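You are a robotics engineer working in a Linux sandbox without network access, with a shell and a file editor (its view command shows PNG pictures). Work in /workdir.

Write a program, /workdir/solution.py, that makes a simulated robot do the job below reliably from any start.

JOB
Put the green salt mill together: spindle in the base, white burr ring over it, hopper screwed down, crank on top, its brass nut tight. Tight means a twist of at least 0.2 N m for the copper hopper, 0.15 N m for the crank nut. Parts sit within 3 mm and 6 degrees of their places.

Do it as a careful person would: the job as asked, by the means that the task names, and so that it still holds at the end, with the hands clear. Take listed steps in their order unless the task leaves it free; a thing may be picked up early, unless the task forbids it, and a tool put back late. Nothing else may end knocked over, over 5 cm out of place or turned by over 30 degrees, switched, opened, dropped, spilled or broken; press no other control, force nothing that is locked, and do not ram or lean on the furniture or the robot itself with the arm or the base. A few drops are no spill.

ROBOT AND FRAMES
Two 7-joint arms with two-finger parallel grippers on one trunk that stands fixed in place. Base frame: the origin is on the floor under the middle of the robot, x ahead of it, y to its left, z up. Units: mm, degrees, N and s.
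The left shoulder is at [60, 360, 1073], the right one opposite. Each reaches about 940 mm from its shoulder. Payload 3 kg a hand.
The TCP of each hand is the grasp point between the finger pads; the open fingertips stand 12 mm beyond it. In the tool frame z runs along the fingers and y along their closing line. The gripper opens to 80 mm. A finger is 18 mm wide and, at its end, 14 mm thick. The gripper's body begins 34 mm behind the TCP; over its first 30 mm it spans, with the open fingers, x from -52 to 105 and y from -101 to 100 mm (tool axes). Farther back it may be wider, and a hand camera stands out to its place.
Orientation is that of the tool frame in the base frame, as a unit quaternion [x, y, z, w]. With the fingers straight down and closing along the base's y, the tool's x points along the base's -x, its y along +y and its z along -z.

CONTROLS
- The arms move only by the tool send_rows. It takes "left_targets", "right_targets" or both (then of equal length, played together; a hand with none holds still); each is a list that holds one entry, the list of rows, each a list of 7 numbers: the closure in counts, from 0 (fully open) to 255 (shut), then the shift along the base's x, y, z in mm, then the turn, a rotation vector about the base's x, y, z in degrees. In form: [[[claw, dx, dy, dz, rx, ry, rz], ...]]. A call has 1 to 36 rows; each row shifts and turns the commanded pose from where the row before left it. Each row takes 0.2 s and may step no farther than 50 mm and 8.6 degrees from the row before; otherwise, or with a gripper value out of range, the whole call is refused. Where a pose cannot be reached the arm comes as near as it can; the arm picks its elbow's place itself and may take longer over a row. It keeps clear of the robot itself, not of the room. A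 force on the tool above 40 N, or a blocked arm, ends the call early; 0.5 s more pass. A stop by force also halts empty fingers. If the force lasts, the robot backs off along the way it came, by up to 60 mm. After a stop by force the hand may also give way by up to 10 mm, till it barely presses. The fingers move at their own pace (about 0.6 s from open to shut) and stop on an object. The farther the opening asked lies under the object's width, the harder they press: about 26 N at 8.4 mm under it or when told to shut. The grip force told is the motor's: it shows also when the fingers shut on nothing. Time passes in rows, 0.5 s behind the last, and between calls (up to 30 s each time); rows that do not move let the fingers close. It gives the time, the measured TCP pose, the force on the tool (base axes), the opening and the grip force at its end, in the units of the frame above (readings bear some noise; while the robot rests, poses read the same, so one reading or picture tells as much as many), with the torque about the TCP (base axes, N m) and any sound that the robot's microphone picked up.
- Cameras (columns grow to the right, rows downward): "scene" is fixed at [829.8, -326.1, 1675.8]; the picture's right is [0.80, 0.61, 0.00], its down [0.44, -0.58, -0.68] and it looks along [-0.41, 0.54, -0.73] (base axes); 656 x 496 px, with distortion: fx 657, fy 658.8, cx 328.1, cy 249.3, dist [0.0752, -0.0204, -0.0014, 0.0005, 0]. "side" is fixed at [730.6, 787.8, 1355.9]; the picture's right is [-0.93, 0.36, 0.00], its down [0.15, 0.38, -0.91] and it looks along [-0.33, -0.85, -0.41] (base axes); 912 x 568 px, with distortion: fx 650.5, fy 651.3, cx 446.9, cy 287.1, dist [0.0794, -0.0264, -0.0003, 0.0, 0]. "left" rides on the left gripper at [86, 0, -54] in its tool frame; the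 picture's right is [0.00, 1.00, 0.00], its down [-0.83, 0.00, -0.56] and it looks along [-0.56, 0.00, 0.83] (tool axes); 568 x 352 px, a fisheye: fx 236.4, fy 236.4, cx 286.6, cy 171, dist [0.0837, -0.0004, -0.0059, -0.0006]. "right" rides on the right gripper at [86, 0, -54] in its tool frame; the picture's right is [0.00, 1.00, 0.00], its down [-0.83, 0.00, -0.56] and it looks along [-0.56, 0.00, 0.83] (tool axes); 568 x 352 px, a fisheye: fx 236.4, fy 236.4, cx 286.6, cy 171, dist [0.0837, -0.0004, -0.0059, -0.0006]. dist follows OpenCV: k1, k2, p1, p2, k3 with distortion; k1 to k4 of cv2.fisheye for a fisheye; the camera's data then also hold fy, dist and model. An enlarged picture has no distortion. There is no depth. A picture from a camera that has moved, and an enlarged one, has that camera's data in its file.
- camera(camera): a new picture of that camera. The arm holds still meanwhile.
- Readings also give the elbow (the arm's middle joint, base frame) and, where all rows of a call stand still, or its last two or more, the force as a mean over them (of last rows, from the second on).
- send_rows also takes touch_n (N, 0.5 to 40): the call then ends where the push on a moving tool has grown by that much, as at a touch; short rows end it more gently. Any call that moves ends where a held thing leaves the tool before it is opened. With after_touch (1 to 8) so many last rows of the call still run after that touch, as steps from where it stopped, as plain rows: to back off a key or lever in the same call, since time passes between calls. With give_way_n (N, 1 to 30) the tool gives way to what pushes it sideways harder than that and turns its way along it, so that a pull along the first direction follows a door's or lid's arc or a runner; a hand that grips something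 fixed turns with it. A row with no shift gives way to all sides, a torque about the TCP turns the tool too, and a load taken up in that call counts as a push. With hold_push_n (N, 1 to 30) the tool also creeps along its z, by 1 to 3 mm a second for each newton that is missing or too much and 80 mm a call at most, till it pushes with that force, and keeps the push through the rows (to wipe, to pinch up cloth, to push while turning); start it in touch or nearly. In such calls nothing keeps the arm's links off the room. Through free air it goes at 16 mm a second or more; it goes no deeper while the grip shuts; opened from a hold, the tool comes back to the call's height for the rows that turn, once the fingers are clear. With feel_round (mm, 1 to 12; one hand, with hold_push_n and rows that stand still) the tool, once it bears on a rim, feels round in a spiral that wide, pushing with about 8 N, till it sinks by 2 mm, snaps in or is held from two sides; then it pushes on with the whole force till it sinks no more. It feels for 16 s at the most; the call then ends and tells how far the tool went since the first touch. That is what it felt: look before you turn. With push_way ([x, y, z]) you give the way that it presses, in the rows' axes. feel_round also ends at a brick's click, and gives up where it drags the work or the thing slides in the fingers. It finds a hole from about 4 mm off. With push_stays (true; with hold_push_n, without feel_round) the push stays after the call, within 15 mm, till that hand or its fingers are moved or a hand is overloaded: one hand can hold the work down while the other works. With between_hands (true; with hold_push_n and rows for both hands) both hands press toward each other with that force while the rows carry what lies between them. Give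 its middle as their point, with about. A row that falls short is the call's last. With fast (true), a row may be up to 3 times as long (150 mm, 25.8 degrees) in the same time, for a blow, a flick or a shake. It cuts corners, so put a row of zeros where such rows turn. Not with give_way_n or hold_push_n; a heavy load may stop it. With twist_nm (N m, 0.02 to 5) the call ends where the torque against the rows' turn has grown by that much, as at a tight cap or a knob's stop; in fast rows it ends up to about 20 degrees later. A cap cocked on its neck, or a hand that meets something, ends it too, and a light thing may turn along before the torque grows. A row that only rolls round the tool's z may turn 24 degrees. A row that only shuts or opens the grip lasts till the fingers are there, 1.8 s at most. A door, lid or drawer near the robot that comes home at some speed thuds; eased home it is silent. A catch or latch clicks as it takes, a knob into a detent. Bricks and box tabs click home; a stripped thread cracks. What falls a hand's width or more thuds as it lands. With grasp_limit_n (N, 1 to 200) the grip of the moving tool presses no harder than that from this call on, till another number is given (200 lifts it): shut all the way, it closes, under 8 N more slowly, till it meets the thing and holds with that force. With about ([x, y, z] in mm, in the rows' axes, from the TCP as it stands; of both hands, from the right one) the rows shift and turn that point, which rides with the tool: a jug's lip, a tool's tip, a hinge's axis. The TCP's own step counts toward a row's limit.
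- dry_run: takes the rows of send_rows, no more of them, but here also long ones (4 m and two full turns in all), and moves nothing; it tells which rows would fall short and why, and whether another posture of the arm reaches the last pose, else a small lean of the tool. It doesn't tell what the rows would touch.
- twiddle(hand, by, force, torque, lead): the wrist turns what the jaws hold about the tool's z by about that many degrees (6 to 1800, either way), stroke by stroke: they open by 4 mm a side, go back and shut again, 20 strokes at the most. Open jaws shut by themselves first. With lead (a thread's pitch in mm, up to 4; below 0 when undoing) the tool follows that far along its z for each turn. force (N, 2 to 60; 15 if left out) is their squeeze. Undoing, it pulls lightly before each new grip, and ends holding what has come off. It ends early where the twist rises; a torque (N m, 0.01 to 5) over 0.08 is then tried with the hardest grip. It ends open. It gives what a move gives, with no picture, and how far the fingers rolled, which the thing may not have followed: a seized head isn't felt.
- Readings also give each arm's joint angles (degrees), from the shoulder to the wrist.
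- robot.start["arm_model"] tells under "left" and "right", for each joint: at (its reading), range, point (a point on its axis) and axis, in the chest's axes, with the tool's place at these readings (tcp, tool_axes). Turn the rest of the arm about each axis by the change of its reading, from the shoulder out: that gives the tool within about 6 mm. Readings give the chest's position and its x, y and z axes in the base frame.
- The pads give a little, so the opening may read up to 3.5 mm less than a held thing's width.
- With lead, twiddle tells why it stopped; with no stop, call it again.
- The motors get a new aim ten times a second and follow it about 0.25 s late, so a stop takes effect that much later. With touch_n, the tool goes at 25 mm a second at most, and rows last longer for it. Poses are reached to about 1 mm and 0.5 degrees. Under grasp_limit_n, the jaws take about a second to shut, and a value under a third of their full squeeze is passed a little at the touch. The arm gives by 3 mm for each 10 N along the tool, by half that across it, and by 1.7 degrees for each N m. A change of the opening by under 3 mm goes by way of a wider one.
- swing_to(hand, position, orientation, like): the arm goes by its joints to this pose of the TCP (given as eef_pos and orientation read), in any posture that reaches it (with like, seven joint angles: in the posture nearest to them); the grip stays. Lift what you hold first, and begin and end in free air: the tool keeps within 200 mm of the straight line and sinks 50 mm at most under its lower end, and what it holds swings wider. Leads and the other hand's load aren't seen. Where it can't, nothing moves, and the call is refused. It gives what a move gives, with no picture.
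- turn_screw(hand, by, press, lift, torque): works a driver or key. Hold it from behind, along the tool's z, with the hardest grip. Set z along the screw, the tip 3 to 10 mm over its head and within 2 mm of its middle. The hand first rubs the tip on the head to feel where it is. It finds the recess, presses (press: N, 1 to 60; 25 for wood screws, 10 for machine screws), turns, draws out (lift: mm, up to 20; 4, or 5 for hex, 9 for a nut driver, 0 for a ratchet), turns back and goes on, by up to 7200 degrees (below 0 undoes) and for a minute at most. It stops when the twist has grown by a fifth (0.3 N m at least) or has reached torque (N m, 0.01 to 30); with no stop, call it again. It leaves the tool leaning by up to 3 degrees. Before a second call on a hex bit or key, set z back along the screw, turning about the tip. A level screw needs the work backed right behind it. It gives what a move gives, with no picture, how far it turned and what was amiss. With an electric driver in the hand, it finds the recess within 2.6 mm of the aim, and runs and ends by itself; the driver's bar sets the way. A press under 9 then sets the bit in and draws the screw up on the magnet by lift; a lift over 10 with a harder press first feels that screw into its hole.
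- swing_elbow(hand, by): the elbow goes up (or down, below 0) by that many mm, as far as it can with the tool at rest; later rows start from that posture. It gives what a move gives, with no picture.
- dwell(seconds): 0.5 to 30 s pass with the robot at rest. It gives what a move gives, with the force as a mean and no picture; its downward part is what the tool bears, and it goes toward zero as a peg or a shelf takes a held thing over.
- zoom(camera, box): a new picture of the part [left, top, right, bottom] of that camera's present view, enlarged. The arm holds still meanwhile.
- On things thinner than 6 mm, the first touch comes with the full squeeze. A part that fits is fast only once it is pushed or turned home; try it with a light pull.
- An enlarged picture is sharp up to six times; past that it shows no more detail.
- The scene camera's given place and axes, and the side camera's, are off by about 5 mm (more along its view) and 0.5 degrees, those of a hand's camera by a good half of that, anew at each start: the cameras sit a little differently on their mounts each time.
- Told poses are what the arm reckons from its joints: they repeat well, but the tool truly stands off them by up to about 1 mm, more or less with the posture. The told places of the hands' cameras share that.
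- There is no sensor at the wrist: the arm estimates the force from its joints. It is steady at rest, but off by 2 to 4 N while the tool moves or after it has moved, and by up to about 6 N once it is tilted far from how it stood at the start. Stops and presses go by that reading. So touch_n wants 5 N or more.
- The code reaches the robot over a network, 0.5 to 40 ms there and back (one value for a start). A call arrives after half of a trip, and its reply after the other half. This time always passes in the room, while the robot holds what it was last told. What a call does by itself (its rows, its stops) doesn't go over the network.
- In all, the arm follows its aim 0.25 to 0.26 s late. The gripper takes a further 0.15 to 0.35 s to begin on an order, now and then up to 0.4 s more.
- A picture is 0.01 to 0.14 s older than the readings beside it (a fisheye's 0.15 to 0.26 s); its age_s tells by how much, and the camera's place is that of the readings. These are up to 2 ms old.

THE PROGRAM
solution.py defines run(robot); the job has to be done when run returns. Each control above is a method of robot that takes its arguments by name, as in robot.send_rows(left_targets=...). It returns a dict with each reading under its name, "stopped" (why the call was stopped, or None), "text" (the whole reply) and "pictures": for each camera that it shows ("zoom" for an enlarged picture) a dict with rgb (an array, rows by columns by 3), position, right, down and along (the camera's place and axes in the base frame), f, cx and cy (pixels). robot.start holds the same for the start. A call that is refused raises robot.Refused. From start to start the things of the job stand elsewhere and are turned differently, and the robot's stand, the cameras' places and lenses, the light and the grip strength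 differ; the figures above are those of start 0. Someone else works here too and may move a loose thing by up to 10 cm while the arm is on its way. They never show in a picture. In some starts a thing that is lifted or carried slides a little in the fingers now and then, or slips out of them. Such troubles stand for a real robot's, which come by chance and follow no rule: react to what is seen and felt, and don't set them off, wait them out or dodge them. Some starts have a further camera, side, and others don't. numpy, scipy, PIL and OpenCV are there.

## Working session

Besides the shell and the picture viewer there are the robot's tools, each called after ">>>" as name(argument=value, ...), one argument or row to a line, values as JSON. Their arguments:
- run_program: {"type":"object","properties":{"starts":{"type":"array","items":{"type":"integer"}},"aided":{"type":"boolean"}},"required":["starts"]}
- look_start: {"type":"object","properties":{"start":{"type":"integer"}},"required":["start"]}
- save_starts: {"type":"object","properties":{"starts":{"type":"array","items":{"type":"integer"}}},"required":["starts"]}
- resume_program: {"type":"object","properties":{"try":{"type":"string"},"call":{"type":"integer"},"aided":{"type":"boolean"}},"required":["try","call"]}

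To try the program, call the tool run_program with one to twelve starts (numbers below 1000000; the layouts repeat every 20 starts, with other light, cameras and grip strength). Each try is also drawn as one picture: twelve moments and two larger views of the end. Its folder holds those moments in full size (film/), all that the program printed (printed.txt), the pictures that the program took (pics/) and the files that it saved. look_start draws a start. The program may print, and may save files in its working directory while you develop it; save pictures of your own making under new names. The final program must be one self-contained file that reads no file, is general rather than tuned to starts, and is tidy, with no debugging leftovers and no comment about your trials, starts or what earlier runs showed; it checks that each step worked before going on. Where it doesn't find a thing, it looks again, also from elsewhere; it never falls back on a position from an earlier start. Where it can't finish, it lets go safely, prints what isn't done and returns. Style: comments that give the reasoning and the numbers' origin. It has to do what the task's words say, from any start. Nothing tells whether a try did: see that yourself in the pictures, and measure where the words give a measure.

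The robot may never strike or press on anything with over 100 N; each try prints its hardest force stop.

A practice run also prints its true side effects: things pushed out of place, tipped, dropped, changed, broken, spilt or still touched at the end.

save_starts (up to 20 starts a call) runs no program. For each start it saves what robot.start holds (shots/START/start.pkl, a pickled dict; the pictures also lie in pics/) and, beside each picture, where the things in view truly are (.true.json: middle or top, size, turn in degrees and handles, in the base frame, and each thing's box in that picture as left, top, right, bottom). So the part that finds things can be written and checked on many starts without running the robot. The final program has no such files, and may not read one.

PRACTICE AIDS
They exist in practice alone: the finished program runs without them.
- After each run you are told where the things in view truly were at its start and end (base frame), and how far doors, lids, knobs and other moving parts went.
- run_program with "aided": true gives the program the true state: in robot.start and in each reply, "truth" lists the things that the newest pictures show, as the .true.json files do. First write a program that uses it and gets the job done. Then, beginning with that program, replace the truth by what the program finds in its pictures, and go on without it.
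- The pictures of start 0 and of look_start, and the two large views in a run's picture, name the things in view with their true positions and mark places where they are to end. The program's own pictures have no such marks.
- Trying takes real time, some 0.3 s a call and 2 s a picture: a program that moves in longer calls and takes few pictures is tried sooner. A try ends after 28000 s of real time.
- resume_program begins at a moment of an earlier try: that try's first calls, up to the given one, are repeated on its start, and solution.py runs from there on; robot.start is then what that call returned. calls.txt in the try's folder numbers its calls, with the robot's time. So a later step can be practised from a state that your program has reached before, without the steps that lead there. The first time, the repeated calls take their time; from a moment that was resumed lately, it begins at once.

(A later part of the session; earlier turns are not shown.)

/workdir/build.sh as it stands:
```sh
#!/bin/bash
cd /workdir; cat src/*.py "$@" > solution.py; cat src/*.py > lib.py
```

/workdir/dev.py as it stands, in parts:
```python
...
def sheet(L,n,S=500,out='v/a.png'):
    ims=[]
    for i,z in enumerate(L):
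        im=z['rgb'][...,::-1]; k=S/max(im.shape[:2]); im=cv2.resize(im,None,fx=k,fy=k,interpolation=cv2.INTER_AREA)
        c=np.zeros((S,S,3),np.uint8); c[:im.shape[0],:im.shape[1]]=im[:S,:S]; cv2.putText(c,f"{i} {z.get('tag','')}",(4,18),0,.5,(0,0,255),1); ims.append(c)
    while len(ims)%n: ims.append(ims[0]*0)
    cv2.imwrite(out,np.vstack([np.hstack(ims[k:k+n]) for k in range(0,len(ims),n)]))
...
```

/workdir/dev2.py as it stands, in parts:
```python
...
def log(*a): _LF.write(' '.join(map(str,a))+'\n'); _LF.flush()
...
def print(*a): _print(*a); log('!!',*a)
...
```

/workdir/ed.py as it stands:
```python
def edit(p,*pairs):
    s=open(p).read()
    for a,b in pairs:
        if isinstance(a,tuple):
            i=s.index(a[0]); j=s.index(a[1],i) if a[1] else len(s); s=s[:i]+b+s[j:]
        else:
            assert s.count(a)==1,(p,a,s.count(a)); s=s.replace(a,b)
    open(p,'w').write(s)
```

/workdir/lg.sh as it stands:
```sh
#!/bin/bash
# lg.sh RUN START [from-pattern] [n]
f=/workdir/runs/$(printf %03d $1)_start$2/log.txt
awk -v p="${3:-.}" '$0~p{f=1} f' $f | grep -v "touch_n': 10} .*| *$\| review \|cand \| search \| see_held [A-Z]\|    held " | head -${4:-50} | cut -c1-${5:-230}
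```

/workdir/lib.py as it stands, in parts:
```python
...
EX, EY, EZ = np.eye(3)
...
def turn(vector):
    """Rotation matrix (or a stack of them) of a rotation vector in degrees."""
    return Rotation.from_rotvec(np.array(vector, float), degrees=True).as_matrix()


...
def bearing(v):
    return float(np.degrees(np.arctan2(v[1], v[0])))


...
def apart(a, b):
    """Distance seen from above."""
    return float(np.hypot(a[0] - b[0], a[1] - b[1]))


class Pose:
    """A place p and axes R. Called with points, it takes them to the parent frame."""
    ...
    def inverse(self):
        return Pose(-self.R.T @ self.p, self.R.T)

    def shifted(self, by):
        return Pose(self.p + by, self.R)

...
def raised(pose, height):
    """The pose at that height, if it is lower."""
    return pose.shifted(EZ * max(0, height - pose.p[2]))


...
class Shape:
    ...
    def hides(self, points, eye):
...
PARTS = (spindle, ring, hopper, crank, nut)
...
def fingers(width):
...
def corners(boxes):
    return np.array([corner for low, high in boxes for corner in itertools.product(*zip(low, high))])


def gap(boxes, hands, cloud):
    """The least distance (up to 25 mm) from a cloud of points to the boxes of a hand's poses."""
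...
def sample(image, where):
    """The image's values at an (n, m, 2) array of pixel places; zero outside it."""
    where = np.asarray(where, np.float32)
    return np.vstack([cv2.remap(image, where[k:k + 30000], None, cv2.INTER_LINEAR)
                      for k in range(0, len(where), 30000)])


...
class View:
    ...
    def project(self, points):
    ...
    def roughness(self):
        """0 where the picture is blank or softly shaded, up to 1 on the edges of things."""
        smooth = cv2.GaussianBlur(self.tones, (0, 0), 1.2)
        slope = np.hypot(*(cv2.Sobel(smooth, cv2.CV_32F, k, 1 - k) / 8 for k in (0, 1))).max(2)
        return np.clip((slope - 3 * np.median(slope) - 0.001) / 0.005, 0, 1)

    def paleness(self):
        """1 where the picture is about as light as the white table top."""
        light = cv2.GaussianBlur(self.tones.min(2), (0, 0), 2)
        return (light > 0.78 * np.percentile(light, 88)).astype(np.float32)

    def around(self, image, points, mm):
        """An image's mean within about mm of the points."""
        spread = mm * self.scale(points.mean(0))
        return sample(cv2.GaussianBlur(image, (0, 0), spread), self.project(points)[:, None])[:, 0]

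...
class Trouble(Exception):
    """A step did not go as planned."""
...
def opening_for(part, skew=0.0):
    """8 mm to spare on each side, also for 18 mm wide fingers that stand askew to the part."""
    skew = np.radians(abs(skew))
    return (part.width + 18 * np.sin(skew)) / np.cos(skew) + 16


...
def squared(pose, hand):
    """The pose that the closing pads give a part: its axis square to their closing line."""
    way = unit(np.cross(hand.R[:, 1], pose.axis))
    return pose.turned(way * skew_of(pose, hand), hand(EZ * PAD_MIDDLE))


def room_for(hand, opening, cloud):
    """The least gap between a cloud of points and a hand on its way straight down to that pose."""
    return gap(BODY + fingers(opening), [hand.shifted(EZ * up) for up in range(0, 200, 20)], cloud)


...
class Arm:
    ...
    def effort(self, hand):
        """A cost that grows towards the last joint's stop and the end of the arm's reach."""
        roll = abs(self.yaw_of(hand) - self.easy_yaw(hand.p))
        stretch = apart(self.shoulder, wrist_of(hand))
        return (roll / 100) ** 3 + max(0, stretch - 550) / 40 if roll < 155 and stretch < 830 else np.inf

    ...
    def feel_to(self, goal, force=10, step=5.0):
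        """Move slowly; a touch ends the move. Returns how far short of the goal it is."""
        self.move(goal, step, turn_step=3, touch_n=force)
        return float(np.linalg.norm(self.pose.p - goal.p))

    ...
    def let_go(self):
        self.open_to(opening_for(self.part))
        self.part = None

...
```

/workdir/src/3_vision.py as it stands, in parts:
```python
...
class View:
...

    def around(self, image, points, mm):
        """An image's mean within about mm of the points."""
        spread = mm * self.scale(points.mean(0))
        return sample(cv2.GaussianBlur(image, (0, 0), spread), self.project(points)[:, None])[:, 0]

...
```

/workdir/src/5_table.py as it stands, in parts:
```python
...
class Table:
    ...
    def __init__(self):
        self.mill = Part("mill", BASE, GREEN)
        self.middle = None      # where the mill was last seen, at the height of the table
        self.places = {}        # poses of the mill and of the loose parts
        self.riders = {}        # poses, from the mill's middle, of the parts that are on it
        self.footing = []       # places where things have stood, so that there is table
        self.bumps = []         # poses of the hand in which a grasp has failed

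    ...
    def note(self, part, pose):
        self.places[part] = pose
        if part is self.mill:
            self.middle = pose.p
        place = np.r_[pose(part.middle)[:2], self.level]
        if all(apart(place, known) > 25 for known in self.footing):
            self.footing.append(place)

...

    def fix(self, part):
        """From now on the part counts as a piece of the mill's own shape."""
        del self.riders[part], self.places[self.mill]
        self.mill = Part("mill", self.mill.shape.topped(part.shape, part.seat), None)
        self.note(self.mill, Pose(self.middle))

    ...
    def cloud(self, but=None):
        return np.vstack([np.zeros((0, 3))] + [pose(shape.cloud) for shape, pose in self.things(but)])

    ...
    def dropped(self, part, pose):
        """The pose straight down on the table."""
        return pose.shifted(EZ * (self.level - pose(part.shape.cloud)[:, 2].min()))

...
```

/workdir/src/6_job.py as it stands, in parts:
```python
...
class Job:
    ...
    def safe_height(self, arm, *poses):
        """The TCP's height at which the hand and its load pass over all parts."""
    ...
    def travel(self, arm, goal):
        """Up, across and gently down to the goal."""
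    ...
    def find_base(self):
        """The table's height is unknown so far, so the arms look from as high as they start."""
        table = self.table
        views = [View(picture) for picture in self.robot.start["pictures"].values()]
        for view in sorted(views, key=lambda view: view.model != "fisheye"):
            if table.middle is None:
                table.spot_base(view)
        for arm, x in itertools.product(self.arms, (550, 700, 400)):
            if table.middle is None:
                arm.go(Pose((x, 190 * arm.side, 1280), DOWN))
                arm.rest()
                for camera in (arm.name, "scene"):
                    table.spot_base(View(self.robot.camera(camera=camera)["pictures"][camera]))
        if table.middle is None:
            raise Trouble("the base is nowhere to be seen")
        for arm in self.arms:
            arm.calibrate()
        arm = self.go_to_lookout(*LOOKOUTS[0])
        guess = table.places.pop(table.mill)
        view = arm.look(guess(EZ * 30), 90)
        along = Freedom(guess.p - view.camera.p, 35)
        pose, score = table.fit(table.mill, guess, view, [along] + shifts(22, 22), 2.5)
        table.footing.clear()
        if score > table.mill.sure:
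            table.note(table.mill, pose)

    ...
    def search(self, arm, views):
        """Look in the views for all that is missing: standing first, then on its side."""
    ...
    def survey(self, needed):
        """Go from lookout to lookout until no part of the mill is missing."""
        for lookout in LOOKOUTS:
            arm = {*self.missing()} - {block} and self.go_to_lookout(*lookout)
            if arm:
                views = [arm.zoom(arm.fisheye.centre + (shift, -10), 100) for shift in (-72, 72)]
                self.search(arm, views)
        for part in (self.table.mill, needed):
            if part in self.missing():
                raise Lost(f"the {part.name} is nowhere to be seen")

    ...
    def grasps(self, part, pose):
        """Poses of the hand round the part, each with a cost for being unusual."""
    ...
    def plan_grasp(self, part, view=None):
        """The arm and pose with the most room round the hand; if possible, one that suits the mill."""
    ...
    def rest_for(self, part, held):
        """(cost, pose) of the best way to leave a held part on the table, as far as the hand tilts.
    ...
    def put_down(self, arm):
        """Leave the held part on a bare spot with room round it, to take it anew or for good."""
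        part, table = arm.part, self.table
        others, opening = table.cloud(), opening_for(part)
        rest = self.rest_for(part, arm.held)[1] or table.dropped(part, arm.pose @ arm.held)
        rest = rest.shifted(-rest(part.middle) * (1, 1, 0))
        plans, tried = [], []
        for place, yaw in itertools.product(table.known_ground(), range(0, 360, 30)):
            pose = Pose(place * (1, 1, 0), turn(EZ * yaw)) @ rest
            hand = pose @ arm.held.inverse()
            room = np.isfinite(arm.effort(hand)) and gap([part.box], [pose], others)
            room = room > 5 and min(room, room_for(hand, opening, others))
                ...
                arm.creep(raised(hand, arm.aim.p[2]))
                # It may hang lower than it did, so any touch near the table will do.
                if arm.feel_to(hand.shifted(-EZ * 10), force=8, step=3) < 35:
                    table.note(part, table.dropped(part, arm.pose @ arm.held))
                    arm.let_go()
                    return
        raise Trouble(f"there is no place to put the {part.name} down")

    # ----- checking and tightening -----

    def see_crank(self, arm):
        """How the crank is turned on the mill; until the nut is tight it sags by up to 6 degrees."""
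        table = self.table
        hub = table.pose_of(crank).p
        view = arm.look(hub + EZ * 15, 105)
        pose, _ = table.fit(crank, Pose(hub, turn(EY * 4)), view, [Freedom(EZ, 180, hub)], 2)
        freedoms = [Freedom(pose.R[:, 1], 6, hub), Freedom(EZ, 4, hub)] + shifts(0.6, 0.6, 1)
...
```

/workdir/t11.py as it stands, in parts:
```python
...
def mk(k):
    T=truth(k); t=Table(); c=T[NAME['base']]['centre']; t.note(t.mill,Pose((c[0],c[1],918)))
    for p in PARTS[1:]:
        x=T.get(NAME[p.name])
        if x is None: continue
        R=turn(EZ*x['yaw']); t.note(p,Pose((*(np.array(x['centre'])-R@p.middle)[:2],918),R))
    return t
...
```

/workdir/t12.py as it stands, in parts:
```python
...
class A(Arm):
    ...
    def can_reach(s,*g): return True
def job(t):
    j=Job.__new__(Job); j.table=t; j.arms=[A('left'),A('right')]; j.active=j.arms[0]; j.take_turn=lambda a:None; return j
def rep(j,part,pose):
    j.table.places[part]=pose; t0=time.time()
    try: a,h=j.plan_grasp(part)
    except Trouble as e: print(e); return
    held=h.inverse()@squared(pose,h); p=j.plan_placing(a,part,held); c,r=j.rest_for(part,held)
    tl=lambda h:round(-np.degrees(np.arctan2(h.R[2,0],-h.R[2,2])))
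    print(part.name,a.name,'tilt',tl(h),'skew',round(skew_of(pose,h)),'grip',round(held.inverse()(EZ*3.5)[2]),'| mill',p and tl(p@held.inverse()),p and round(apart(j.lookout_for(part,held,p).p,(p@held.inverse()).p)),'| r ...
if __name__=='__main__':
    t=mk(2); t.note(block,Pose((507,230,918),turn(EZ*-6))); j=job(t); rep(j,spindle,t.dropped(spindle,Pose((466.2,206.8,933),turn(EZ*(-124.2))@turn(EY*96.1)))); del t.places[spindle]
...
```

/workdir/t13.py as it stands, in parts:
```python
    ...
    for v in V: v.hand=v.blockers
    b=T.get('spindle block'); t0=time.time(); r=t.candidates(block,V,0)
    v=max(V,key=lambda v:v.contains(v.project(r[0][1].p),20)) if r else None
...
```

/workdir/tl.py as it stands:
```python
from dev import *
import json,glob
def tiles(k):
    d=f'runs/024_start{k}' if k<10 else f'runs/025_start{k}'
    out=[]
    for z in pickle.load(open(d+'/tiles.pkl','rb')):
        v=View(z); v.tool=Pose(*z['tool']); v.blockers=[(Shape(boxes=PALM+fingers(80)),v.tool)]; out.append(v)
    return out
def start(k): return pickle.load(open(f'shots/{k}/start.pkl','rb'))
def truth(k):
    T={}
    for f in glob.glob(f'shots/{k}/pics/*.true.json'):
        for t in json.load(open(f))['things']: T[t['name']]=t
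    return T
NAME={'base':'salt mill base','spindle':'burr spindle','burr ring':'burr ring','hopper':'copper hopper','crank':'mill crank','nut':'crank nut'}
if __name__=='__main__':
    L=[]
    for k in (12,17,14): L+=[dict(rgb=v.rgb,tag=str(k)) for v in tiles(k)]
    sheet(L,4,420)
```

```bash
cd /workdir; python3 - <<'E'
from ed import edit
edit('src/5_table.py',
('''        self.footing = []       # places where things have stood, so that there is table
''','''        self.ground = None      # a grid of places 5 mm apart on the table's plane
        self.bare = False       # those that have been seen as white and blank
'''),
(('''        place = np.r_[pose(part.middle)[:2], self.level]''','''    def fix(self, part):'''),'''
    def chart(self, view):
        if self.ground is None:
            ticks = np.arange(-400, 401, 5)
            self.ground = self.middle + np.stack(np.meshgrid(ticks, ticks, [0]), -1).reshape(-1, 3)
        blank = view.around(view.paleness() * (1 - view.roughness()), self.ground, 3) > 0.93
        hand, tool = view.hand[0]
        self.bare |= blank & ~hand.hides(tool.inverse()(self.ground), tool.inverse()(view.camera.p))

    def bare_room(self):
        """For each place of the ground: how far the bare table top reaches round it.

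        The top is the blank patch that surrounds the mill; an edge parts it from plate and floor.
        """
        side = round(np.sqrt(len(self.ground)))
        _, patches = cv2.connectedComponents(self.bare.reshape(side, side).astype(np.uint8), None, 4)
        near = self.bare & (np.linalg.norm(self.ground - self.middle, axis=1) < 150)
        top = np.bincount(patches.ravel()[near], minlength=2)[1:].argmax() + 1
        return 5 * cv2.distanceTransform(np.uint8(patches == top), cv2.DIST_L2, 3)

'''))
edit('src/6_job.py',
("        table.footing.clear()\n",""),
('''                self.search(arm, views)
        for part in (self.table.mill, needed)''','''                self.search(arm, views)
                for view in views if not arm.part else ():
                    self.table.chart(view)
        for part in (self.table.mill, needed)'''),
(('''        others, opening = table.cloud(), opening_for(part)''','''    # ----- checking and tightening'''),'''        others, opening, bare = table.cloud(), opening_for(part), table.bare_room()
        rest = self.rest_for(part, arm.held)[1] or table.dropped(part, arm.pose @ arm.held)
        rest = rest.shifted(-rest(part.middle) * (1, 1, 0))
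        places = table.ground.reshape(*bare.shape, 3)[::5, ::5][bare[::5, ::5] > 20]
        plans = []
        for place, yaw in itertools.product(places, range(0, 360, 30)):
            pose = Pose(place * (1, 1, 0), turn(EZ * yaw)) @ rest
            hand = pose @ arm.held.inverse()
            # A part on its side may roll a little, so it needs bare table all round.
            under = np.vstack([pose(corners([part.box])), hand(corners(fingers(opening)[::2]))])
            margin = sample(bare, (under - table.ground[0])[None, :, :2] / 5).min()
            cost = arm.effort(hand) + apart(place, table.middle) / 60
            if margin > 5 and cost < 12:
                plans.append((cost + 150 / min(margin, 50), pose, hand))
        best = np.inf, None
        for cost, pose, hand in sorted(plans, key=lambda plan: plan[0])[:400]:
            room = min(gap([part.box], [pose], others), room_for(hand, opening, others))
            cost += 400 / (1 + min(room, room_for(next(self.grasps(part, pose))[0], opening, others)))
            if room > 5 and cost < best[0] and arm.can_reach(raised(hand, hand.p[2] + 150), hand):
                best = cost, hand
        hand = best[1]
        if not hand:
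            raise Trouble(f"there is no place to put the {part.name} down")
        self.travel(arm, raised(hand, self.safe_height(arm, hand)))
        # It may hang lower than it did, so any touch near the table will do.
        if arm.feel_to(hand.shifted(-EZ * 10), force=8, step=3) > 35:
            table.bare &= np.linalg.norm((table.ground - hand.p)[:, :2], axis=1) > 40
            raise Trouble(f"the {part.name} met something on its way down")
        table.note(part, table.dropped(part, arm.pose @ arm.held))
        arm.let_go()

'''))
E
./build.sh dev2.py; cat > t14.py <<'E'
from t12 import *
from tl import tiles
from dev import sheet
class Stop(Exception): pass
def pd(j,part,pose):
    j.table.note(part,pose); a,h=j.plan_grasp(part); del j.table.places[part]
    a.part=part; a.held=h.inverse()@squared(pose,h); got=[]
    a.can_reach=lambda l,hand:got.append(hand) or True
    def tr(*x): raise Stop
    j.travel=tr; t0=time.time()
    try: j.put_down(a)
    except Stop: pass
    p=got[-1]@a.held; print('put',part.name,np.round(p(part.middle)),round(bearing(p.axis)),len(got),f'{time.time()-t0:.1f}s'); a.part=None; del a.can_reach; rep(j,part,p)
def mk2(k):
    t=mk(k); b=truth(k)['spindle block']; t.note(block,Pose((*b['centre'][:2],918),turn(EZ*b['yaw'])))
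    for v in tiles(k): v.hand=v.blockers; t.chart(v)
    return t
if __name__=='__main__':
    L=[]
    for k in range(20):
        t=mk2(k); b=t.bare_room(); im=np.dstack([np.clip(b*3,0,255),t.bare.reshape(b.shape)*90,0*b]).astype(np.uint8)
        L.append(dict(rgb=np.ascontiguousarray(im.transpose(1,0,2)[::-1,::-1]),tag=str(k)))
    sheet(L,5,240)
    t=mk2(2); j=job(t)
    pd(j,spindle,t.dropped(spindle,Pose((466.2,206.8,933),turn(EZ*(-124.2))@turn(EY*96.1))))
    t=mk2(17); j=job(t)
    for q in PARTS[:3]:
        t.places.pop(q,None); t.riders[q]=Pose(EZ*q.seat)
        if q in (ring,hopper): t.fix(q)
    pd(j,crank,Pose((507.6,198.3,918),turn(EZ*117.7)))
E
python3 t14.py
```

```text
put spindle [488. 440. 928.] 150 2 1.1s
spindle left tilt 15 skew 0 grip 85 | mill -81 44 | rest 25 (96, 15) 1.3s
put crank [532. 375. 937.] 0 1 0.9s
crank left tilt 0 skew 0 grip 10 | mill 0 0 | rest 0 (0, 0) 0.8s
```

View /workdir/v/a.png

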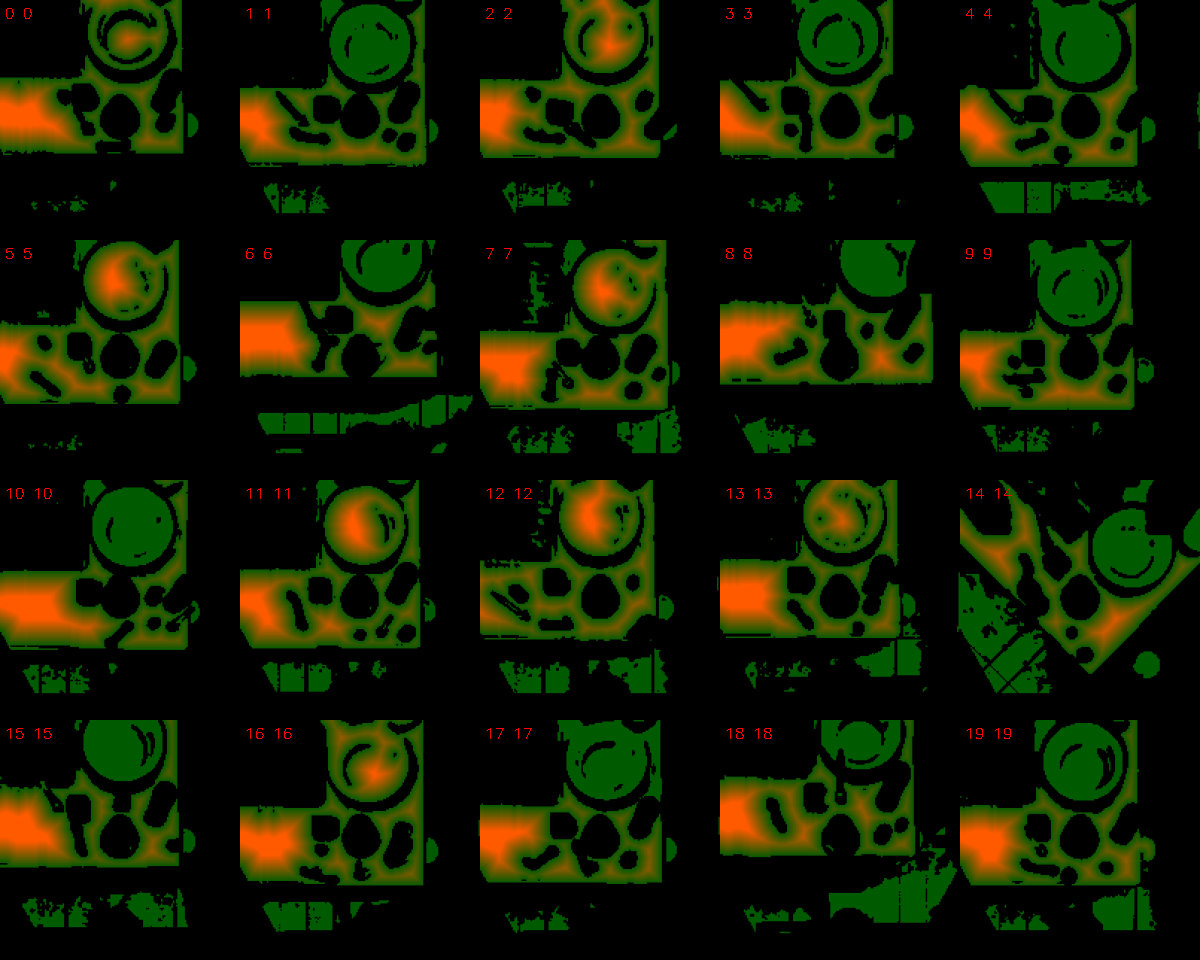

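```bash
cd /workdir; cat > t16.py <<'E'
from t14 import *
L=[]
for k in range(20):
    T=truth(k); t=mk(k); t.chart; row=[]
    for v in tiles(k):
        v.hand=v.blockers; t.bare=False; t.chart(v)
        c=cv2.GaussianBlur(np.log(v.tones[...,2]/v.tones[...,0])*2,(0,0),4)
        x=sample(c,v.project(t.ground)[:,None])[:,0]; pl=np.array(T['dinner plate']['centre']) if 'dinner plate' in T else None
        if pl is None: continue
        d=np.hypot(*(t.ground-pl)[:,:2].T); inp=t.bare&(d<110); b=t.bare_room().ravel()>10; tb=b&(d>150)
        m=np.median(x[t.bare&(np.linalg.norm(t.ground-t.middle,axis=1)<150)])
        if inp.any() and tb.any(): row.append(f"table {np.round(np.percentile(x[tb]-m,[2,98]),2)} plate {np.round(np.percentile(x[inp]-m,[50,98]),2)}")
    print(k,*row)
E
python3 t16.py
```

```text
0
1
2 table [-0.01  0.01] plate [-0.09 -0.08] table [-0.02  0.  ] plate [-0.08 -0.07]
3
4 table [-0.01  0.01] plate [-0.09 -0.05] table [-0.02  0.01] plate [-0.09 -0.05]
5 table [-0.08  0.01] plate [-0.09 -0.08] table [-0.01  0.01] plate [-0.08 -0.07]
6 table [-0.01  0.  ] plate [-0.09 -0.08] table [-0.03  0.  ] plate [-0.09 -0.08]
7 table [-0.06  0.01] plate [-0.09 -0.07] table [-0.    0.01] plate [-0.08 -0.07]
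8
9
10 table [-0.06  0.01] plate [-0.08 -0.08] table [-0.01  0.  ] plate [-0.08 -0.08]
11 table [-0.02  0.01] plate [-0.08 -0.07] table [-0.01  0.01] plate [-0.08 -0.07]
12 table [-0.01  0.02] plate [-0.09 -0.07] table [-0.04  0.01] plate [-0.09 -0.05]
13 table [-0.    0.01] plate [-0.09 -0.08] table [-0.02  0.  ] plate [-0.09 -0.07]
14 table [-0.01  0.01] plate [-0.09 -0.09] table [-0.01  0.01] plate [-0.09 -0.08]
15
16 table [-0.09  0.02] plate [-0.09 -0.08] table [-0.02  0.  ] plate [-0.09 -0.08]
17 table [-0.02  0.03] plate [-0.1  -0.07] table [-0.01  0.01] plate [-0.1  -0.06]
18
19 table [-0.01  0.01] plate [-0.09 -0.08] table [-0.02  0.01] plate [-0.08 -0.06]
```

```bash
cd /workdir; python3 - <<'E'
from ed import edit
edit('src/3_vision.py',('''    def around(self, image''','''    def bareness(self):
        """1 on the blank table top; the plate is as pale, but 0.08 warmer in log(red / blue)."""
        blank = self.paleness() * (1 - self.roughness())
        warmth = cv2.GaussianBlur(2 * np.log(self.tones[..., 0] / self.tones[..., 2]), (0, 0), 4)
        return blank * (warmth < np.percentile(warmth[blank >= blank.max()], 25) + 0.05)

    def around(self, image'''))
edit('src/5_table.py',("view.around(view.paleness() * (1 - view.roughness()), self.ground, 3)","view.around(view.bareness(), self.ground, 3)"),
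("an edge parts it from plate and floor","an edge parts it from the floor"))
E
./build.sh dev2.py; python3 t14.py
```

```text
put spindle [488. 440. 928.] 150 3 0.8s
spindle left tilt 15 skew 0 grip 85 | mill -81 44 | rest 25 (96, 15) 1.4s
put crank [532. 375. 937.] 0 1 0.9s
crank left tilt 0 skew 0 grip 10 | mill 0 0 | rest 0 (0, 0) 0.8s
```

View /workdir/v/a.png

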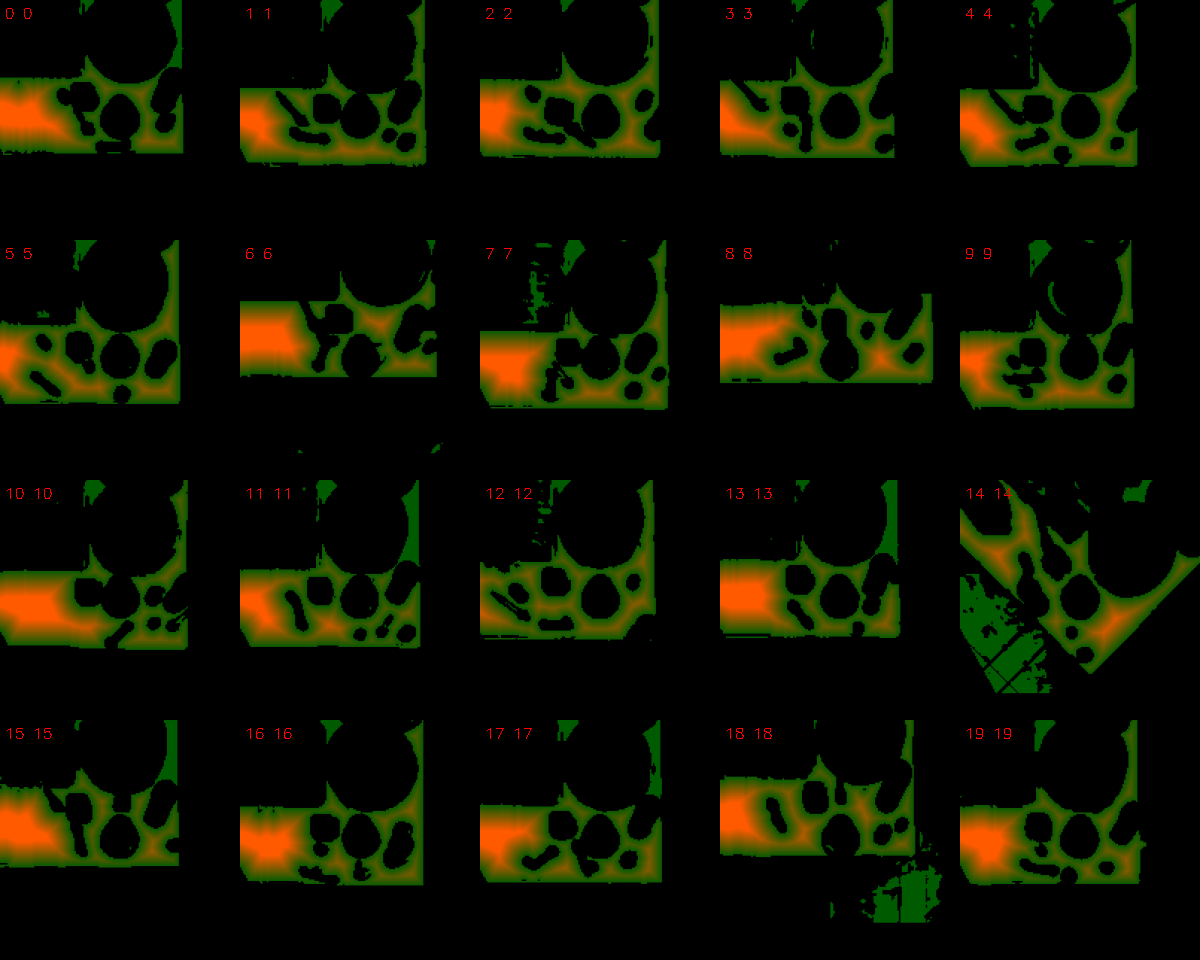

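```bash
cd /workdir; python3 - <<'E'
from ed import edit
edit('src/6_job.py',('''                for view in views if not arm.part else ():
                    self.table.chart(view)
''',''),
('''        table = self.table
        for lying in (False, True):''','''        table = self.table
        for view in views if not arm.part else ():
            table.chart(view)
        for lying in (False, True):'''))
E
./build.sh dev2.py; python3 -c "import solution"; rm -f log.txt
```

```text
(no output)
```

>>> run_program(
  starts=[2,17,9,11],
  aided=true,
)

```text
start 2: the program ran to its end; ended at 1274 s after 819 calls; force stops 0; side effects: none; picture: runs/040_start2/film.png
truly, at the start (base frame, mm): salt mill base middle [488.0, 90.0, 953.0], turned -97.0 degrees; burr spindle middle [434.0, 160.0, 928.0], turned -85.0 degrees; burr ring middle [546.0, -53.0, 929.0], turned 55.0 degrees; mill crank middle [426.0, 271.0, 937.0], turned 86.0 degrees; copper hopper middle [457.0, -93.0, 955.0], turned -55.0 degrees; crank nut middle [569.0, 316.0, 926.0], turned -123.0 degrees; spindle block middle [507.0, 230.0, 928.0], turned -96.0 degrees; cooling rack middle [755.0, 440.0, 927.0], turned -90.0 degrees; dinner plate middle [745.0, 80.0, 930.0], turned -90.0 degrees
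truly, at the end (base frame, mm): salt mill base middle [488.0, 90.0, 953.0], turned -110.0 degrees; burr spindle middle [488.0, 90.0, 1019.0], turned -110.0 degrees; burr ring middle [488.0, 91.0, 985.0], turned -67.0 degrees; mill crank middle [516.0, 57.0, 1073.0], turned -50.0 degrees; copper hopper middle [488.0, 90.0, 1015.0], turned -128.0 degrees; crank nut middle [582.0, 335.0, 929.0], turned -4.0 degrees; spindle block middle [507.0, 230.0, 928.0], turned -96.0 degrees
truly, parts that move: end drawer slides from 0 (shut) to 400 (open) mm: 0 at the start, 0 to 0 on the way, 0 at the end; linen drawer slides from 0 (shut) to 400 (open) mm: 0 at the start, 0 to 0 on the way, 0 at the end
spindle: as it is held, the spindle cannot be brought to the mill
spindle: as it is held, the spindle cannot be brought to the mill
spindle: the left arm was stopped: stopped in row 2 (left hand): the held thing left the tool; the commanded pose is now the measured one
hopper: the left arm was stopped: stopped in row 11 (left hand): the held thing left the tool; the commanded pose is now the measured one
crank: the crank is no longer there
nut: the left arm was stopped: stopped in row 16 (left hand): the held thing left the tool; the commanded pose is now the measured one
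nut: the nut is never where it was seen
nut: the nut is never where it was seen
nut: the nut is never where it was seen
nut: the nut is nowhere to be seen
Gave up: the nut could not be mounted. Not done: nut

start 17: the program ran to its end; ended at 841 s after 380 calls; force stops 0; side effects: none; picture: runs/040_start17/film.png
truly, at the start (base frame, mm): salt mill base middle [507.0, 100.0, 953.0], turned -90.0 degrees; burr spindle middle [445.0, 160.0, 928.0], turned -70.0 degrees; burr ring middle [437.0, 5.0, 929.0], turned 86.0 degrees; mill crank middle [443.0, 291.0, 937.0], turned 126.0 degrees; copper hopper middle [549.0, -33.0, 955.0], turned -34.0 degrees; crank nut middle [416.0, 125.0, 926.0], turned 70.0 degrees; spindle block middle [549.0, 226.0, 928.0], turned -89.0 degrees; cooling rack middle [755.0, 440.0, 927.0], turned -90.0 degrees; dinner plate middle [745.0, 80.0, 930.0], turned -90.0 degrees; kitchen roll middle [945.0, -35.0, 1033.0], turned -90.0 degrees
truly, at the end (base frame, mm): salt mill base middle [508.0, 101.0, 953.0], turned -104.0 degrees; burr spindle middle [508.0, 100.0, 1019.0], turned -75.0 degrees; burr ring middle [508.0, 100.0, 985.0], turned -134.0 degrees; mill crank middle [525.0, 63.0, 1077.0], turned -67.0 degrees; copper hopper middle [508.0, 101.0, 1015.0], turned -110.0 degrees; crank nut middle [508.0, 100.0, 1077.0], turned -163.0 degrees
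truly, parts that move: end drawer slides from 0 (shut) to 400 (open) mm: 0 at the start, 0 to 0 on the way, 0 at the end
The mill is together.

start 9: the program ran to its end; ended at 853 s after 360 calls; force stops 0; side effects: none; picture: runs/040_start9/film.png
truly, at the start (base frame, mm): salt mill base middle [580.0, -27.0, 953.0], turned -82.0 degrees; burr spindle middle [471.0, 150.0, 976.0], turned 176.0 degrees; burr ring middle [496.0, -150.0, 929.0], turned 165.0 degrees; mill crank middle [517.0, 141.0, 937.0], turned -87.0 degrees; copper hopper middle [598.0, -148.0, 955.0], turned 72.0 degrees; crank nut middle [569.0, 190.0, 926.0], turned 85.0 degrees; spindle block middle [597.0, 125.0, 928.0], turned -90.0 degrees
truly, at the end (base frame, mm): salt mill base middle [579.0, -27.0, 953.0], turned -101.0 degrees; burr spindle middle [579.0, -27.0, 1019.0], turned 133.0 degrees; burr ring middle [579.0, -27.0, 985.0], turned 125.0 degrees; mill crank middle [573.0, -68.0, 1077.0], turned -99.0 degrees; copper hopper middle [579.0, -27.0, 1015.0], turned -10.0 degrees; crank nut middle [579.0, -28.0, 1077.0], turned -76.0 degrees
truly, parts that move: end drawer slides from 0 (shut) to 400 (open) mm: 0 at the start, 0 to 0 on the way, 0 at the end; linen drawer slides from 0 (shut) to 400 (open) mm: 0 at the start, 0 to 0 on the way, 0 at the end
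crank: the crank cannot be made out in the hand
crank: the crank cannot be made out in the hand
crank: the crank cannot be made out in the hand
The mill is together.

start 11: the program ran to its end; ended at 760 s after 337 calls; force stops 0; side effects: none; picture: runs/040_start11/film.png
truly, at the start (base frame, mm): salt mill base middle [573.0, -7.0, 953.0], turned -159.0 degrees; burr spindle middle [464.0, -78.0, 976.0], turned -77.0 degrees; burr ring middle [457.0, -160.0, 929.0], turned 65.0 degrees; mill crank middle [528.0, 196.0, 937.0], turned 15.0 degrees; copper hopper middle [597.0, -132.0, 955.0], turned 164.0 degrees; crank nut middle [455.0, -8.0, 926.0], turned 20.0 degrees; spindle block middle [597.0, 125.0, 928.0], turned -90.0 degrees; cooling rack middle [805.0, 340.0, 927.0], turned -90.0 degrees; dinner plate middle [795.0, -20.0, 930.0], turned -90.0 degrees
truly, at the end (base frame, mm): salt mill base middle [573.0, -7.0, 953.0], turned -172.0 degrees; burr spindle middle [573.0, -7.0, 1019.0], turned -145.0 degrees; burr ring middle [573.0, -7.0, 985.0], turned -14.0 degrees; mill crank middle [582.0, -48.0, 1077.0], turned -77.0 degrees; copper hopper middle [573.0, -7.0, 1015.0], turned 75.0 degrees; crank nut middle [573.0, -8.0, 1077.0], turned 155.0 degrees
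truly, parts that move: end drawer slides from 0 (shut) to 400 (open) mm: 0 at the start, 0 to 0 on the way, 0 at the end
The mill is together.
```

```bash
cd /workdir; ./lg.sh 40 2 "mount spindle" 60 170 | grep -v "plan_grasp\|go_to_look"; echo ....; ./lg.sh 40 2 "mount nut" 24 190; grep -A3 "left the tool" runs/040_start2/log.txt | grep -c truth;  grep "truth.*nut" runs/040_start2/log.txt | tail -2
```

```text
[15.1 cpu 4] mount spindle
[15.1 cpu 4] pick spindle
    -> left [442.6, 172.0, 933.5] yaw 56 tilt -30
    -> left [442.7, 171.6, 933.5] yaw 56 tilt -30
    fit#12 see_loose SPINDLE [466.0, 207.4, 933.4] ax[-33.8, -55.5] side yaw56.0 s=0.55 moved [-0.2, 0.9, 0.1]
    [77.2] left send_rows {'touch_n': 7} -> [442.7, 172.7, 933.0] yaw 56 tilt 30 w=27.8 gf=0.2 F=[-0.6, 0.2, 2.7] Tz=0.15 | 
    [78.8] left send_rows {'grasp_limit_n': 200} -> [442.6, 172.8, 933.8] yaw 56 tilt 30 w=11.5 gf=39.9 F=[0.5, 0.0, 4.8] Tz=-0.02 | 
    [80.5] left send_rows {'touch_n': 10} -> [443.2, 172.4, 950.6] yaw 56 tilt 30 w=0.0 gf=30.8 F=[0.9, -1.0, 4.1] Tz=-0.1 | stopped in row 3 (left hand): the force on th
[80.5 cpu 31] insert left
!! spindle: as it is held, the spindle cannot be brought to the mill
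[80.5 cpu 31] recover
[85.0 cpu 31] pick spindle
    -> left [443.1, 172.1, 933.5] yaw 56 tilt -30
    truth [('spindle', [436.0, 162.0, 928.0], -178.0, 96)]
    -> left [444.3, 173.5, 932.5] yaw 58 tilt -15
    fit#18 see_loose SPINDLE [467.3, 210.8, 933.0] ax[-32.0, -57.3] side yaw58.9 s=0.61 moved [0.6, 0.8, -0.3]
    [127.5] left send_rows {'touch_n': 7} -> [444.4, 174.2, 932.1] yaw 58 tilt 15 w=27.4 gf=0.1 F=[-0.1, -0.2, 4.0] Tz=0.04 | 
    [129.0] left send_rows {'grasp_limit_n': 200} -> [444.8, 173.9, 932.1] yaw 58 tilt 15 w=11.5 gf=39.9 F=[1.2, -1.3, 4.8] Tz=0.02 | 
[130.1 cpu 36] insert left
!! spindle: as it is held, the spindle cannot be brought to the mill
[130.1 cpu 36] recover
[134.7 cpu 36] put_down left
    [146.0] left send_rows {'touch_n': 8} -> [527.6, 413.2, 950.1] yaw 0 tilt 15 w=0.0 gf=28.0 F=[-0.3, -0.3, 2.1] Tz=-0.06 | stopped in row 32 (left hand): the force on 
[147.3 cpu 37] pick spindle
    -> left [484.4, 413.6, 932.5] yaw 0 tilt 15
    truth [('spindle', [513.0, 413.0, 928.0], 124.0, 96), ('drawer', [575.0, 586.0, 770.0], None, None)]
    -> left [512.3, 413.6, 933.5] yaw -182 tilt -42
    truth [('drawer', [575.0, 128.0, 770.0], None, None)]
    fit#23 see_loose SPINDLE [570.3, 413.4, 933.1] ax[-83.8, -0.2] side yaw0.4 s=0.71 moved [0.0, 1.5, -0.4]
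    [179.4] left send_rows {'touch_n': 7} -> [512.3, 412.9, 933.0] yaw -180 tilt 42 w=27.6 gf=0.1 F=[2.4, 1.2, 0.7] Tz=-0.03 | 
    [180.9] left send_rows {'grasp_limit_n': 200} -> [512.3, 412.9, 933.0] yaw -180 tilt 42 w=11.5 gf=39.8 F=[2.5, 1.0, 0.2] Tz=-0.08 | 
[182.0 cpu 41] insert left
    [182.9] left send_rows {} -> [512.5, 412.6, 949.3] yaw -180 tilt 42 w=0.0 gf=30.6 F=[1.1, 0.7, 1.2] Tz=-0.03 | stopped in row 2 (left hand): the held thing left the t
!! spindle: the left arm was stopped: stopped in row 2 (left hand): the held thing left the tool; the commanded pose is now the measured one
[182.9 cpu 41] recover
[187.3 cpu 41] pick spindle
    -> left [484.1, 412.8, 932.5] yaw 0 tilt 15
    truth [('spindle', [512.0, 413.0, 928.0], 124.0, 96), ('drawer', [575.0, 586.0, 770.0], None, None)]
    -> left [483.3, 412.2, 932.5] yaw -0 tilt 15
    truth [('drawer', [575.0, 128.0, 770.0], None, None)]
    fit#28 see_loose SPINDLE [570.6, 412.3, 933.4] ax[-83.9, 0.3] side yaw-0.1 s=0.59 moved [0.9, 0.5, 0.1]
    [226.5] left send_rows {'touch_n': 7} -> [484.2, 412.6, 932.3] yaw -0 tilt 15 w=27.8 gf=0.0 F=[1.6, 0.8, 1.5] Tz=-0.1 | 
    [228.1] left send_rows {'grasp_limit_n': 200} -> [484.0, 412.5, 932.4] yaw -0 tilt 15 w=11.3 gf=40.2 F=[-0.1, 0.1, 1.6] Tz=-0.08 | 
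[229.2 cpu 45] insert left
[242.0 cpu 45] see_held left
    truth [('spindle', [477.0, 45.0, 1076.0], -96.0, 1)]
  HELD spindle true-est [0.2, -0.5, -0.2] true-prior [-0.0, -1.1, 0.5] tilt true 1 est 0.6
    fit#33 see_mill BASE [487.6, 91.4, 915.3] ax[0.0, 0.0] up yaw90.5 s=0.59 moved [-0.9, 2.6, -1.7]
    fit#34 see_mill BASE [487.4, 91.3, 916.0] ax[0.0, 0.0] up yaw90.5 s=0.61 moved [-0.2, -0.1, -1.0]
    [263.7] left send_rows {'touch_n': 6} -> [485.6, 84.0, 1046.0] yaw -106 tilt 80 w=11.3 gf=40.3 F=[-0.7, -1.2, 1.8] Tz=0.01 | stopped in row 14 (left hand): the force 
[266.3 cpu 47] check_seat spindle
....
[676.3 cpu 77] mount nut
[676.3 cpu 77] pick nut
[676.3 cpu 77] plan_grasp nut
    -> left [569.6, 314.9, 931.3] yaw -60 tilt -0
[683.3 cpu 78] plan_grasp nut
    -> left [569.2, 315.7, 931.4] yaw -60 tilt -0
    fit#89 see_loose NUT [569.5, 315.4, 917.5] ax[0.0, 0.0] up yaw35.3 s=0.85 moved [0.3, -0.4, -0.3]
    [704.1] left send_rows {'touch_n': 7} -> [569.0, 315.2, 930.9] yaw -60 tilt 0 w=40.0 gf=0.1 F=[1.1, 0.1, 2.3] Tz=0.08 | 
    [705.6] left send_rows {'grasp_limit_n': 200} -> [569.0, 315.2, 930.9] yaw -60 tilt 0 w=23.0 gf=39.8 F=[1.2, 0.4, 2.1] Tz=0.02 | 
[706.7 cpu 79] insert left
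    [710.4] left send_rows {} -> [568.7, 315.4, 1014.2] yaw -60 tilt 0 w=0.0 gf=30.8 F=[-0.7, 0.0, 2.0] Tz=0.07 | stopped in row 16 (left hand): the held thing left the tool; the commanded p
!! nut: the left arm was stopped: stopped in row 16 (left hand): the held thing left the tool; the commanded pose is now the measured one
[710.4 cpu 79] recover
[714.2 cpu 79] pick nut
[714.2 cpu 79] plan_grasp nut
    -> left [569.2, 315.6, 931.4] yaw -60 tilt -0
    truth [('nut', [582.0, 335.0, 929.0], -4.0, 135)]
[718.5 cpu 83] go_to_lookout
[725.9 cpu 87] go_to_lookout
[733.9 cpu 91] go_to_lookout
[746.0 cpu 96] plan_grasp nut
    -> left [580.3, 334.8, 934.3] yaw 84 tilt -30
[760.6 cpu 98] go_to_lookout
[767.7 cpu 103] go_to_lookout
0
    truth [('nut', [582.0, 335.0, 929.0], -4.0, 135)]
```

```bash
cd /workdir; awk '/mount crank/{f=1} f' runs/040_start9/log.txt | grep -v "touch_n': 10} .*| *$" | head -48 | cut -c1-170
```

```text
[353.0 cpu 38] mount crank
[353.0 cpu 38] pick crank
[353.0 cpu 38] plan_grasp crank
    -> left [513.0, 183.0, 932.5] yaw -107 tilt -15
    fit#49 review NUT [567.9, 190.5, 917.1] ax[0.0, 0.0] up yaw45.0 s=0.83 moved [-0.2, -0.1, 0.0]
    fit#50 review BLOCK [595.3, 125.1, 917.1] ax[0.0, 0.0] up yaw90.0 s=0.81 moved [-1.0, -0.9, 0.0]
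    fit#51 review CRANK [513.2, 182.6, 917.1] ax[0.0, 0.0] up yaw-86.9 s=0.92 moved [-0.1, -1.2, 0.0]
[366.0 cpu 40] plan_grasp crank
    -> left [513.0, 181.8, 932.7] yaw -107 tilt -15
    truth [('drawer', [625.0, 486.0, 770.0], None, None)]
    fit#52 see_loose CRANK [513.1, 181.9, 917.3] ax[0.0, 0.0] up yaw-86.8 s=0.89 moved [-0.1, -0.7, 0.2]
    [393.5] left send_rows {'touch_n': 7} -> [513.1, 181.2, 932.5] yaw -107 tilt 15 w=38.1 gf=0.0 F=[1.9, -1.2, 1.4] Tz=0.0 | 
    [395.0] left send_rows {'grasp_limit_n': 200} -> [513.1, 181.2, 932.3] yaw -107 tilt 15 w=19.2 gf=38.0 F=[1.5, -1.6, 1.6] Tz=-0.02 | 
[396.1 cpu 41] insert left
[408.9 cpu 41] see_held left
    truth [('crank', [569.0, -77.0, 1126.0], -97.0, 1), ('drawer', [625.0, 28.0, 770.0], None, None)]
    fit#53 see_held CRANK [573.2, -36.9, 1106.4] ax[-0.3, 0.1] up yaw-104.7 s=0.31 moved [-0.2, -0.7, 0.3]
    fit#54 see_held CRANK [573.2, -36.7, 1106.5] ax[-0.8, -0.8] up yaw-100.8 s=0.49 moved [0.1, 0.2, 0.1]
    fit#55 see_held CRANK [576.7, -32.2, 1111.7] ax[-9.1, -12.7] up yaw-104.0 s=0.50 moved [3.3, 4.0, 15.8]
    fit#56 see_held CRANK [576.1, -32.9, 1110.9] ax[-8.1, -11.2] up yaw-103.0 s=0.51 moved [-0.6, -0.7, -0.8]
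    fit#57 see_held CRANK [575.6, -33.2, 1109.7] ax[-9.2, -12.8] up yaw-103.9 s=0.50 moved [2.2, 3.0, 13.8]
    fit#58 see_held CRANK [575.1, -34.0, 1109.0] ax[-7.8, -10.8] up yaw-102.8 s=0.54 moved [-0.5, -0.8, -0.8]
!! crank: the crank cannot be made out in the hand
[410.2 cpu 44] recover
[410.2 cpu 44] insert left
[413.2 cpu 44] see_held left
    truth [('crank', [568.0, -77.0, 1126.0], -97.0, 1)]
    fit#59 see_held CRANK [572.6, -36.2, 1106.5] ax[-1.0, -0.9] up yaw-105.3 s=0.31 moved [0.2, -0.3, 0.8]
    fit#60 see_held CRANK [572.3, -36.7, 1106.0] ax[-0.2, 0.5] up yaw-101.1 s=0.48 moved [-0.3, -0.4, -0.5]
    fit#61 see_held CRANK [575.8, -32.0, 1111.2] ax[-9.4, -12.8] up yaw-104.5 s=0.52 moved [3.3, 4.0, 15.8]
    fit#62 see_held CRANK [575.2, -32.7, 1110.4] ax[-8.4, -11.3] up yaw-103.5 s=0.57 moved [-0.5, -0.7, -0.8]
    fit#63 see_held CRANK [574.6, -33.4, 1108.7] ax[-9.3, -12.7] up yaw-104.5 s=0.57 moved [2.1, 2.6, 13.3]
    fit#64 see_held CRANK [574.4, -33.7, 1108.6] ax[-7.9, -10.8] up yaw-103.3 s=0.61 moved [-0.2, -0.3, -0.2]
    held [2.1, 0.2, 11.1] ax[1.1, -0.0] down yaw158.9
  HELD crank true-est [4.7, -2.6, 6.2] true-prior [6.2, -2.4, 1.2] tilt true 1 est 14.1
    fit#65 see_mill MILL [578.5, -27.1, 917.6] ax[0.0, 0.0] up yaw0.0 s=0.81 moved [-1.2, -1.1, 0.5]
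    fit#66 see_spindle_end SPINDLE_END [578.8, -27.2, 960.2] ax[0.0, 0.0] up yaw26.7 s=0.88 moved [0.3, -0.1, -0.5]
[422.9 cpu 47] see_held left
    truth [('crank', [581.0, -69.0, 1132.0], -86.0, 14)]
    fit#67 see_held CRANK [578.0, -28.2, 1106.7] ax[-0.2, -0.4] up yaw-93.5 s=0.50 moved [-0.1, 0.1, -0.1]
    fit#68 see_held CRANK [578.5, -28.1, 1106.7] ax[-0.9, -1.9] up yaw-94.9 s=0.50 moved [0.5, 0.0, 0.1]
    fit#69 see_held CRANK [578.0, -28.2, 1106.7] ax[-0.2, -0.4] up yaw-93.5 s=0.50 moved [-0.1, 0.1, 10.1]
    fit#70 see_held CRANK [578.4, -28.2, 1106.7] ax[-0.8, -1.9] up yaw-94.8 s=0.50 moved [0.5, 0.0, 0.1]
    fit#71 see_held CRANK [577.4, -29.7, 1105.5] ax[-0.0, -0.0] up yaw-93.5 s=0.53 moved [-0.7, -1.4, 8.9]
    fit#72 see_held CRANK [576.9, -30.6, 1104.9] ax[0.8, 1.9] up yaw-92.3 s=0.56 moved [-0.5, -0.9, -0.5]
!! crank: the crank cannot be made out in the hand
[424.2 cpu 49] recover
[424.2 cpu 49] insert left
```

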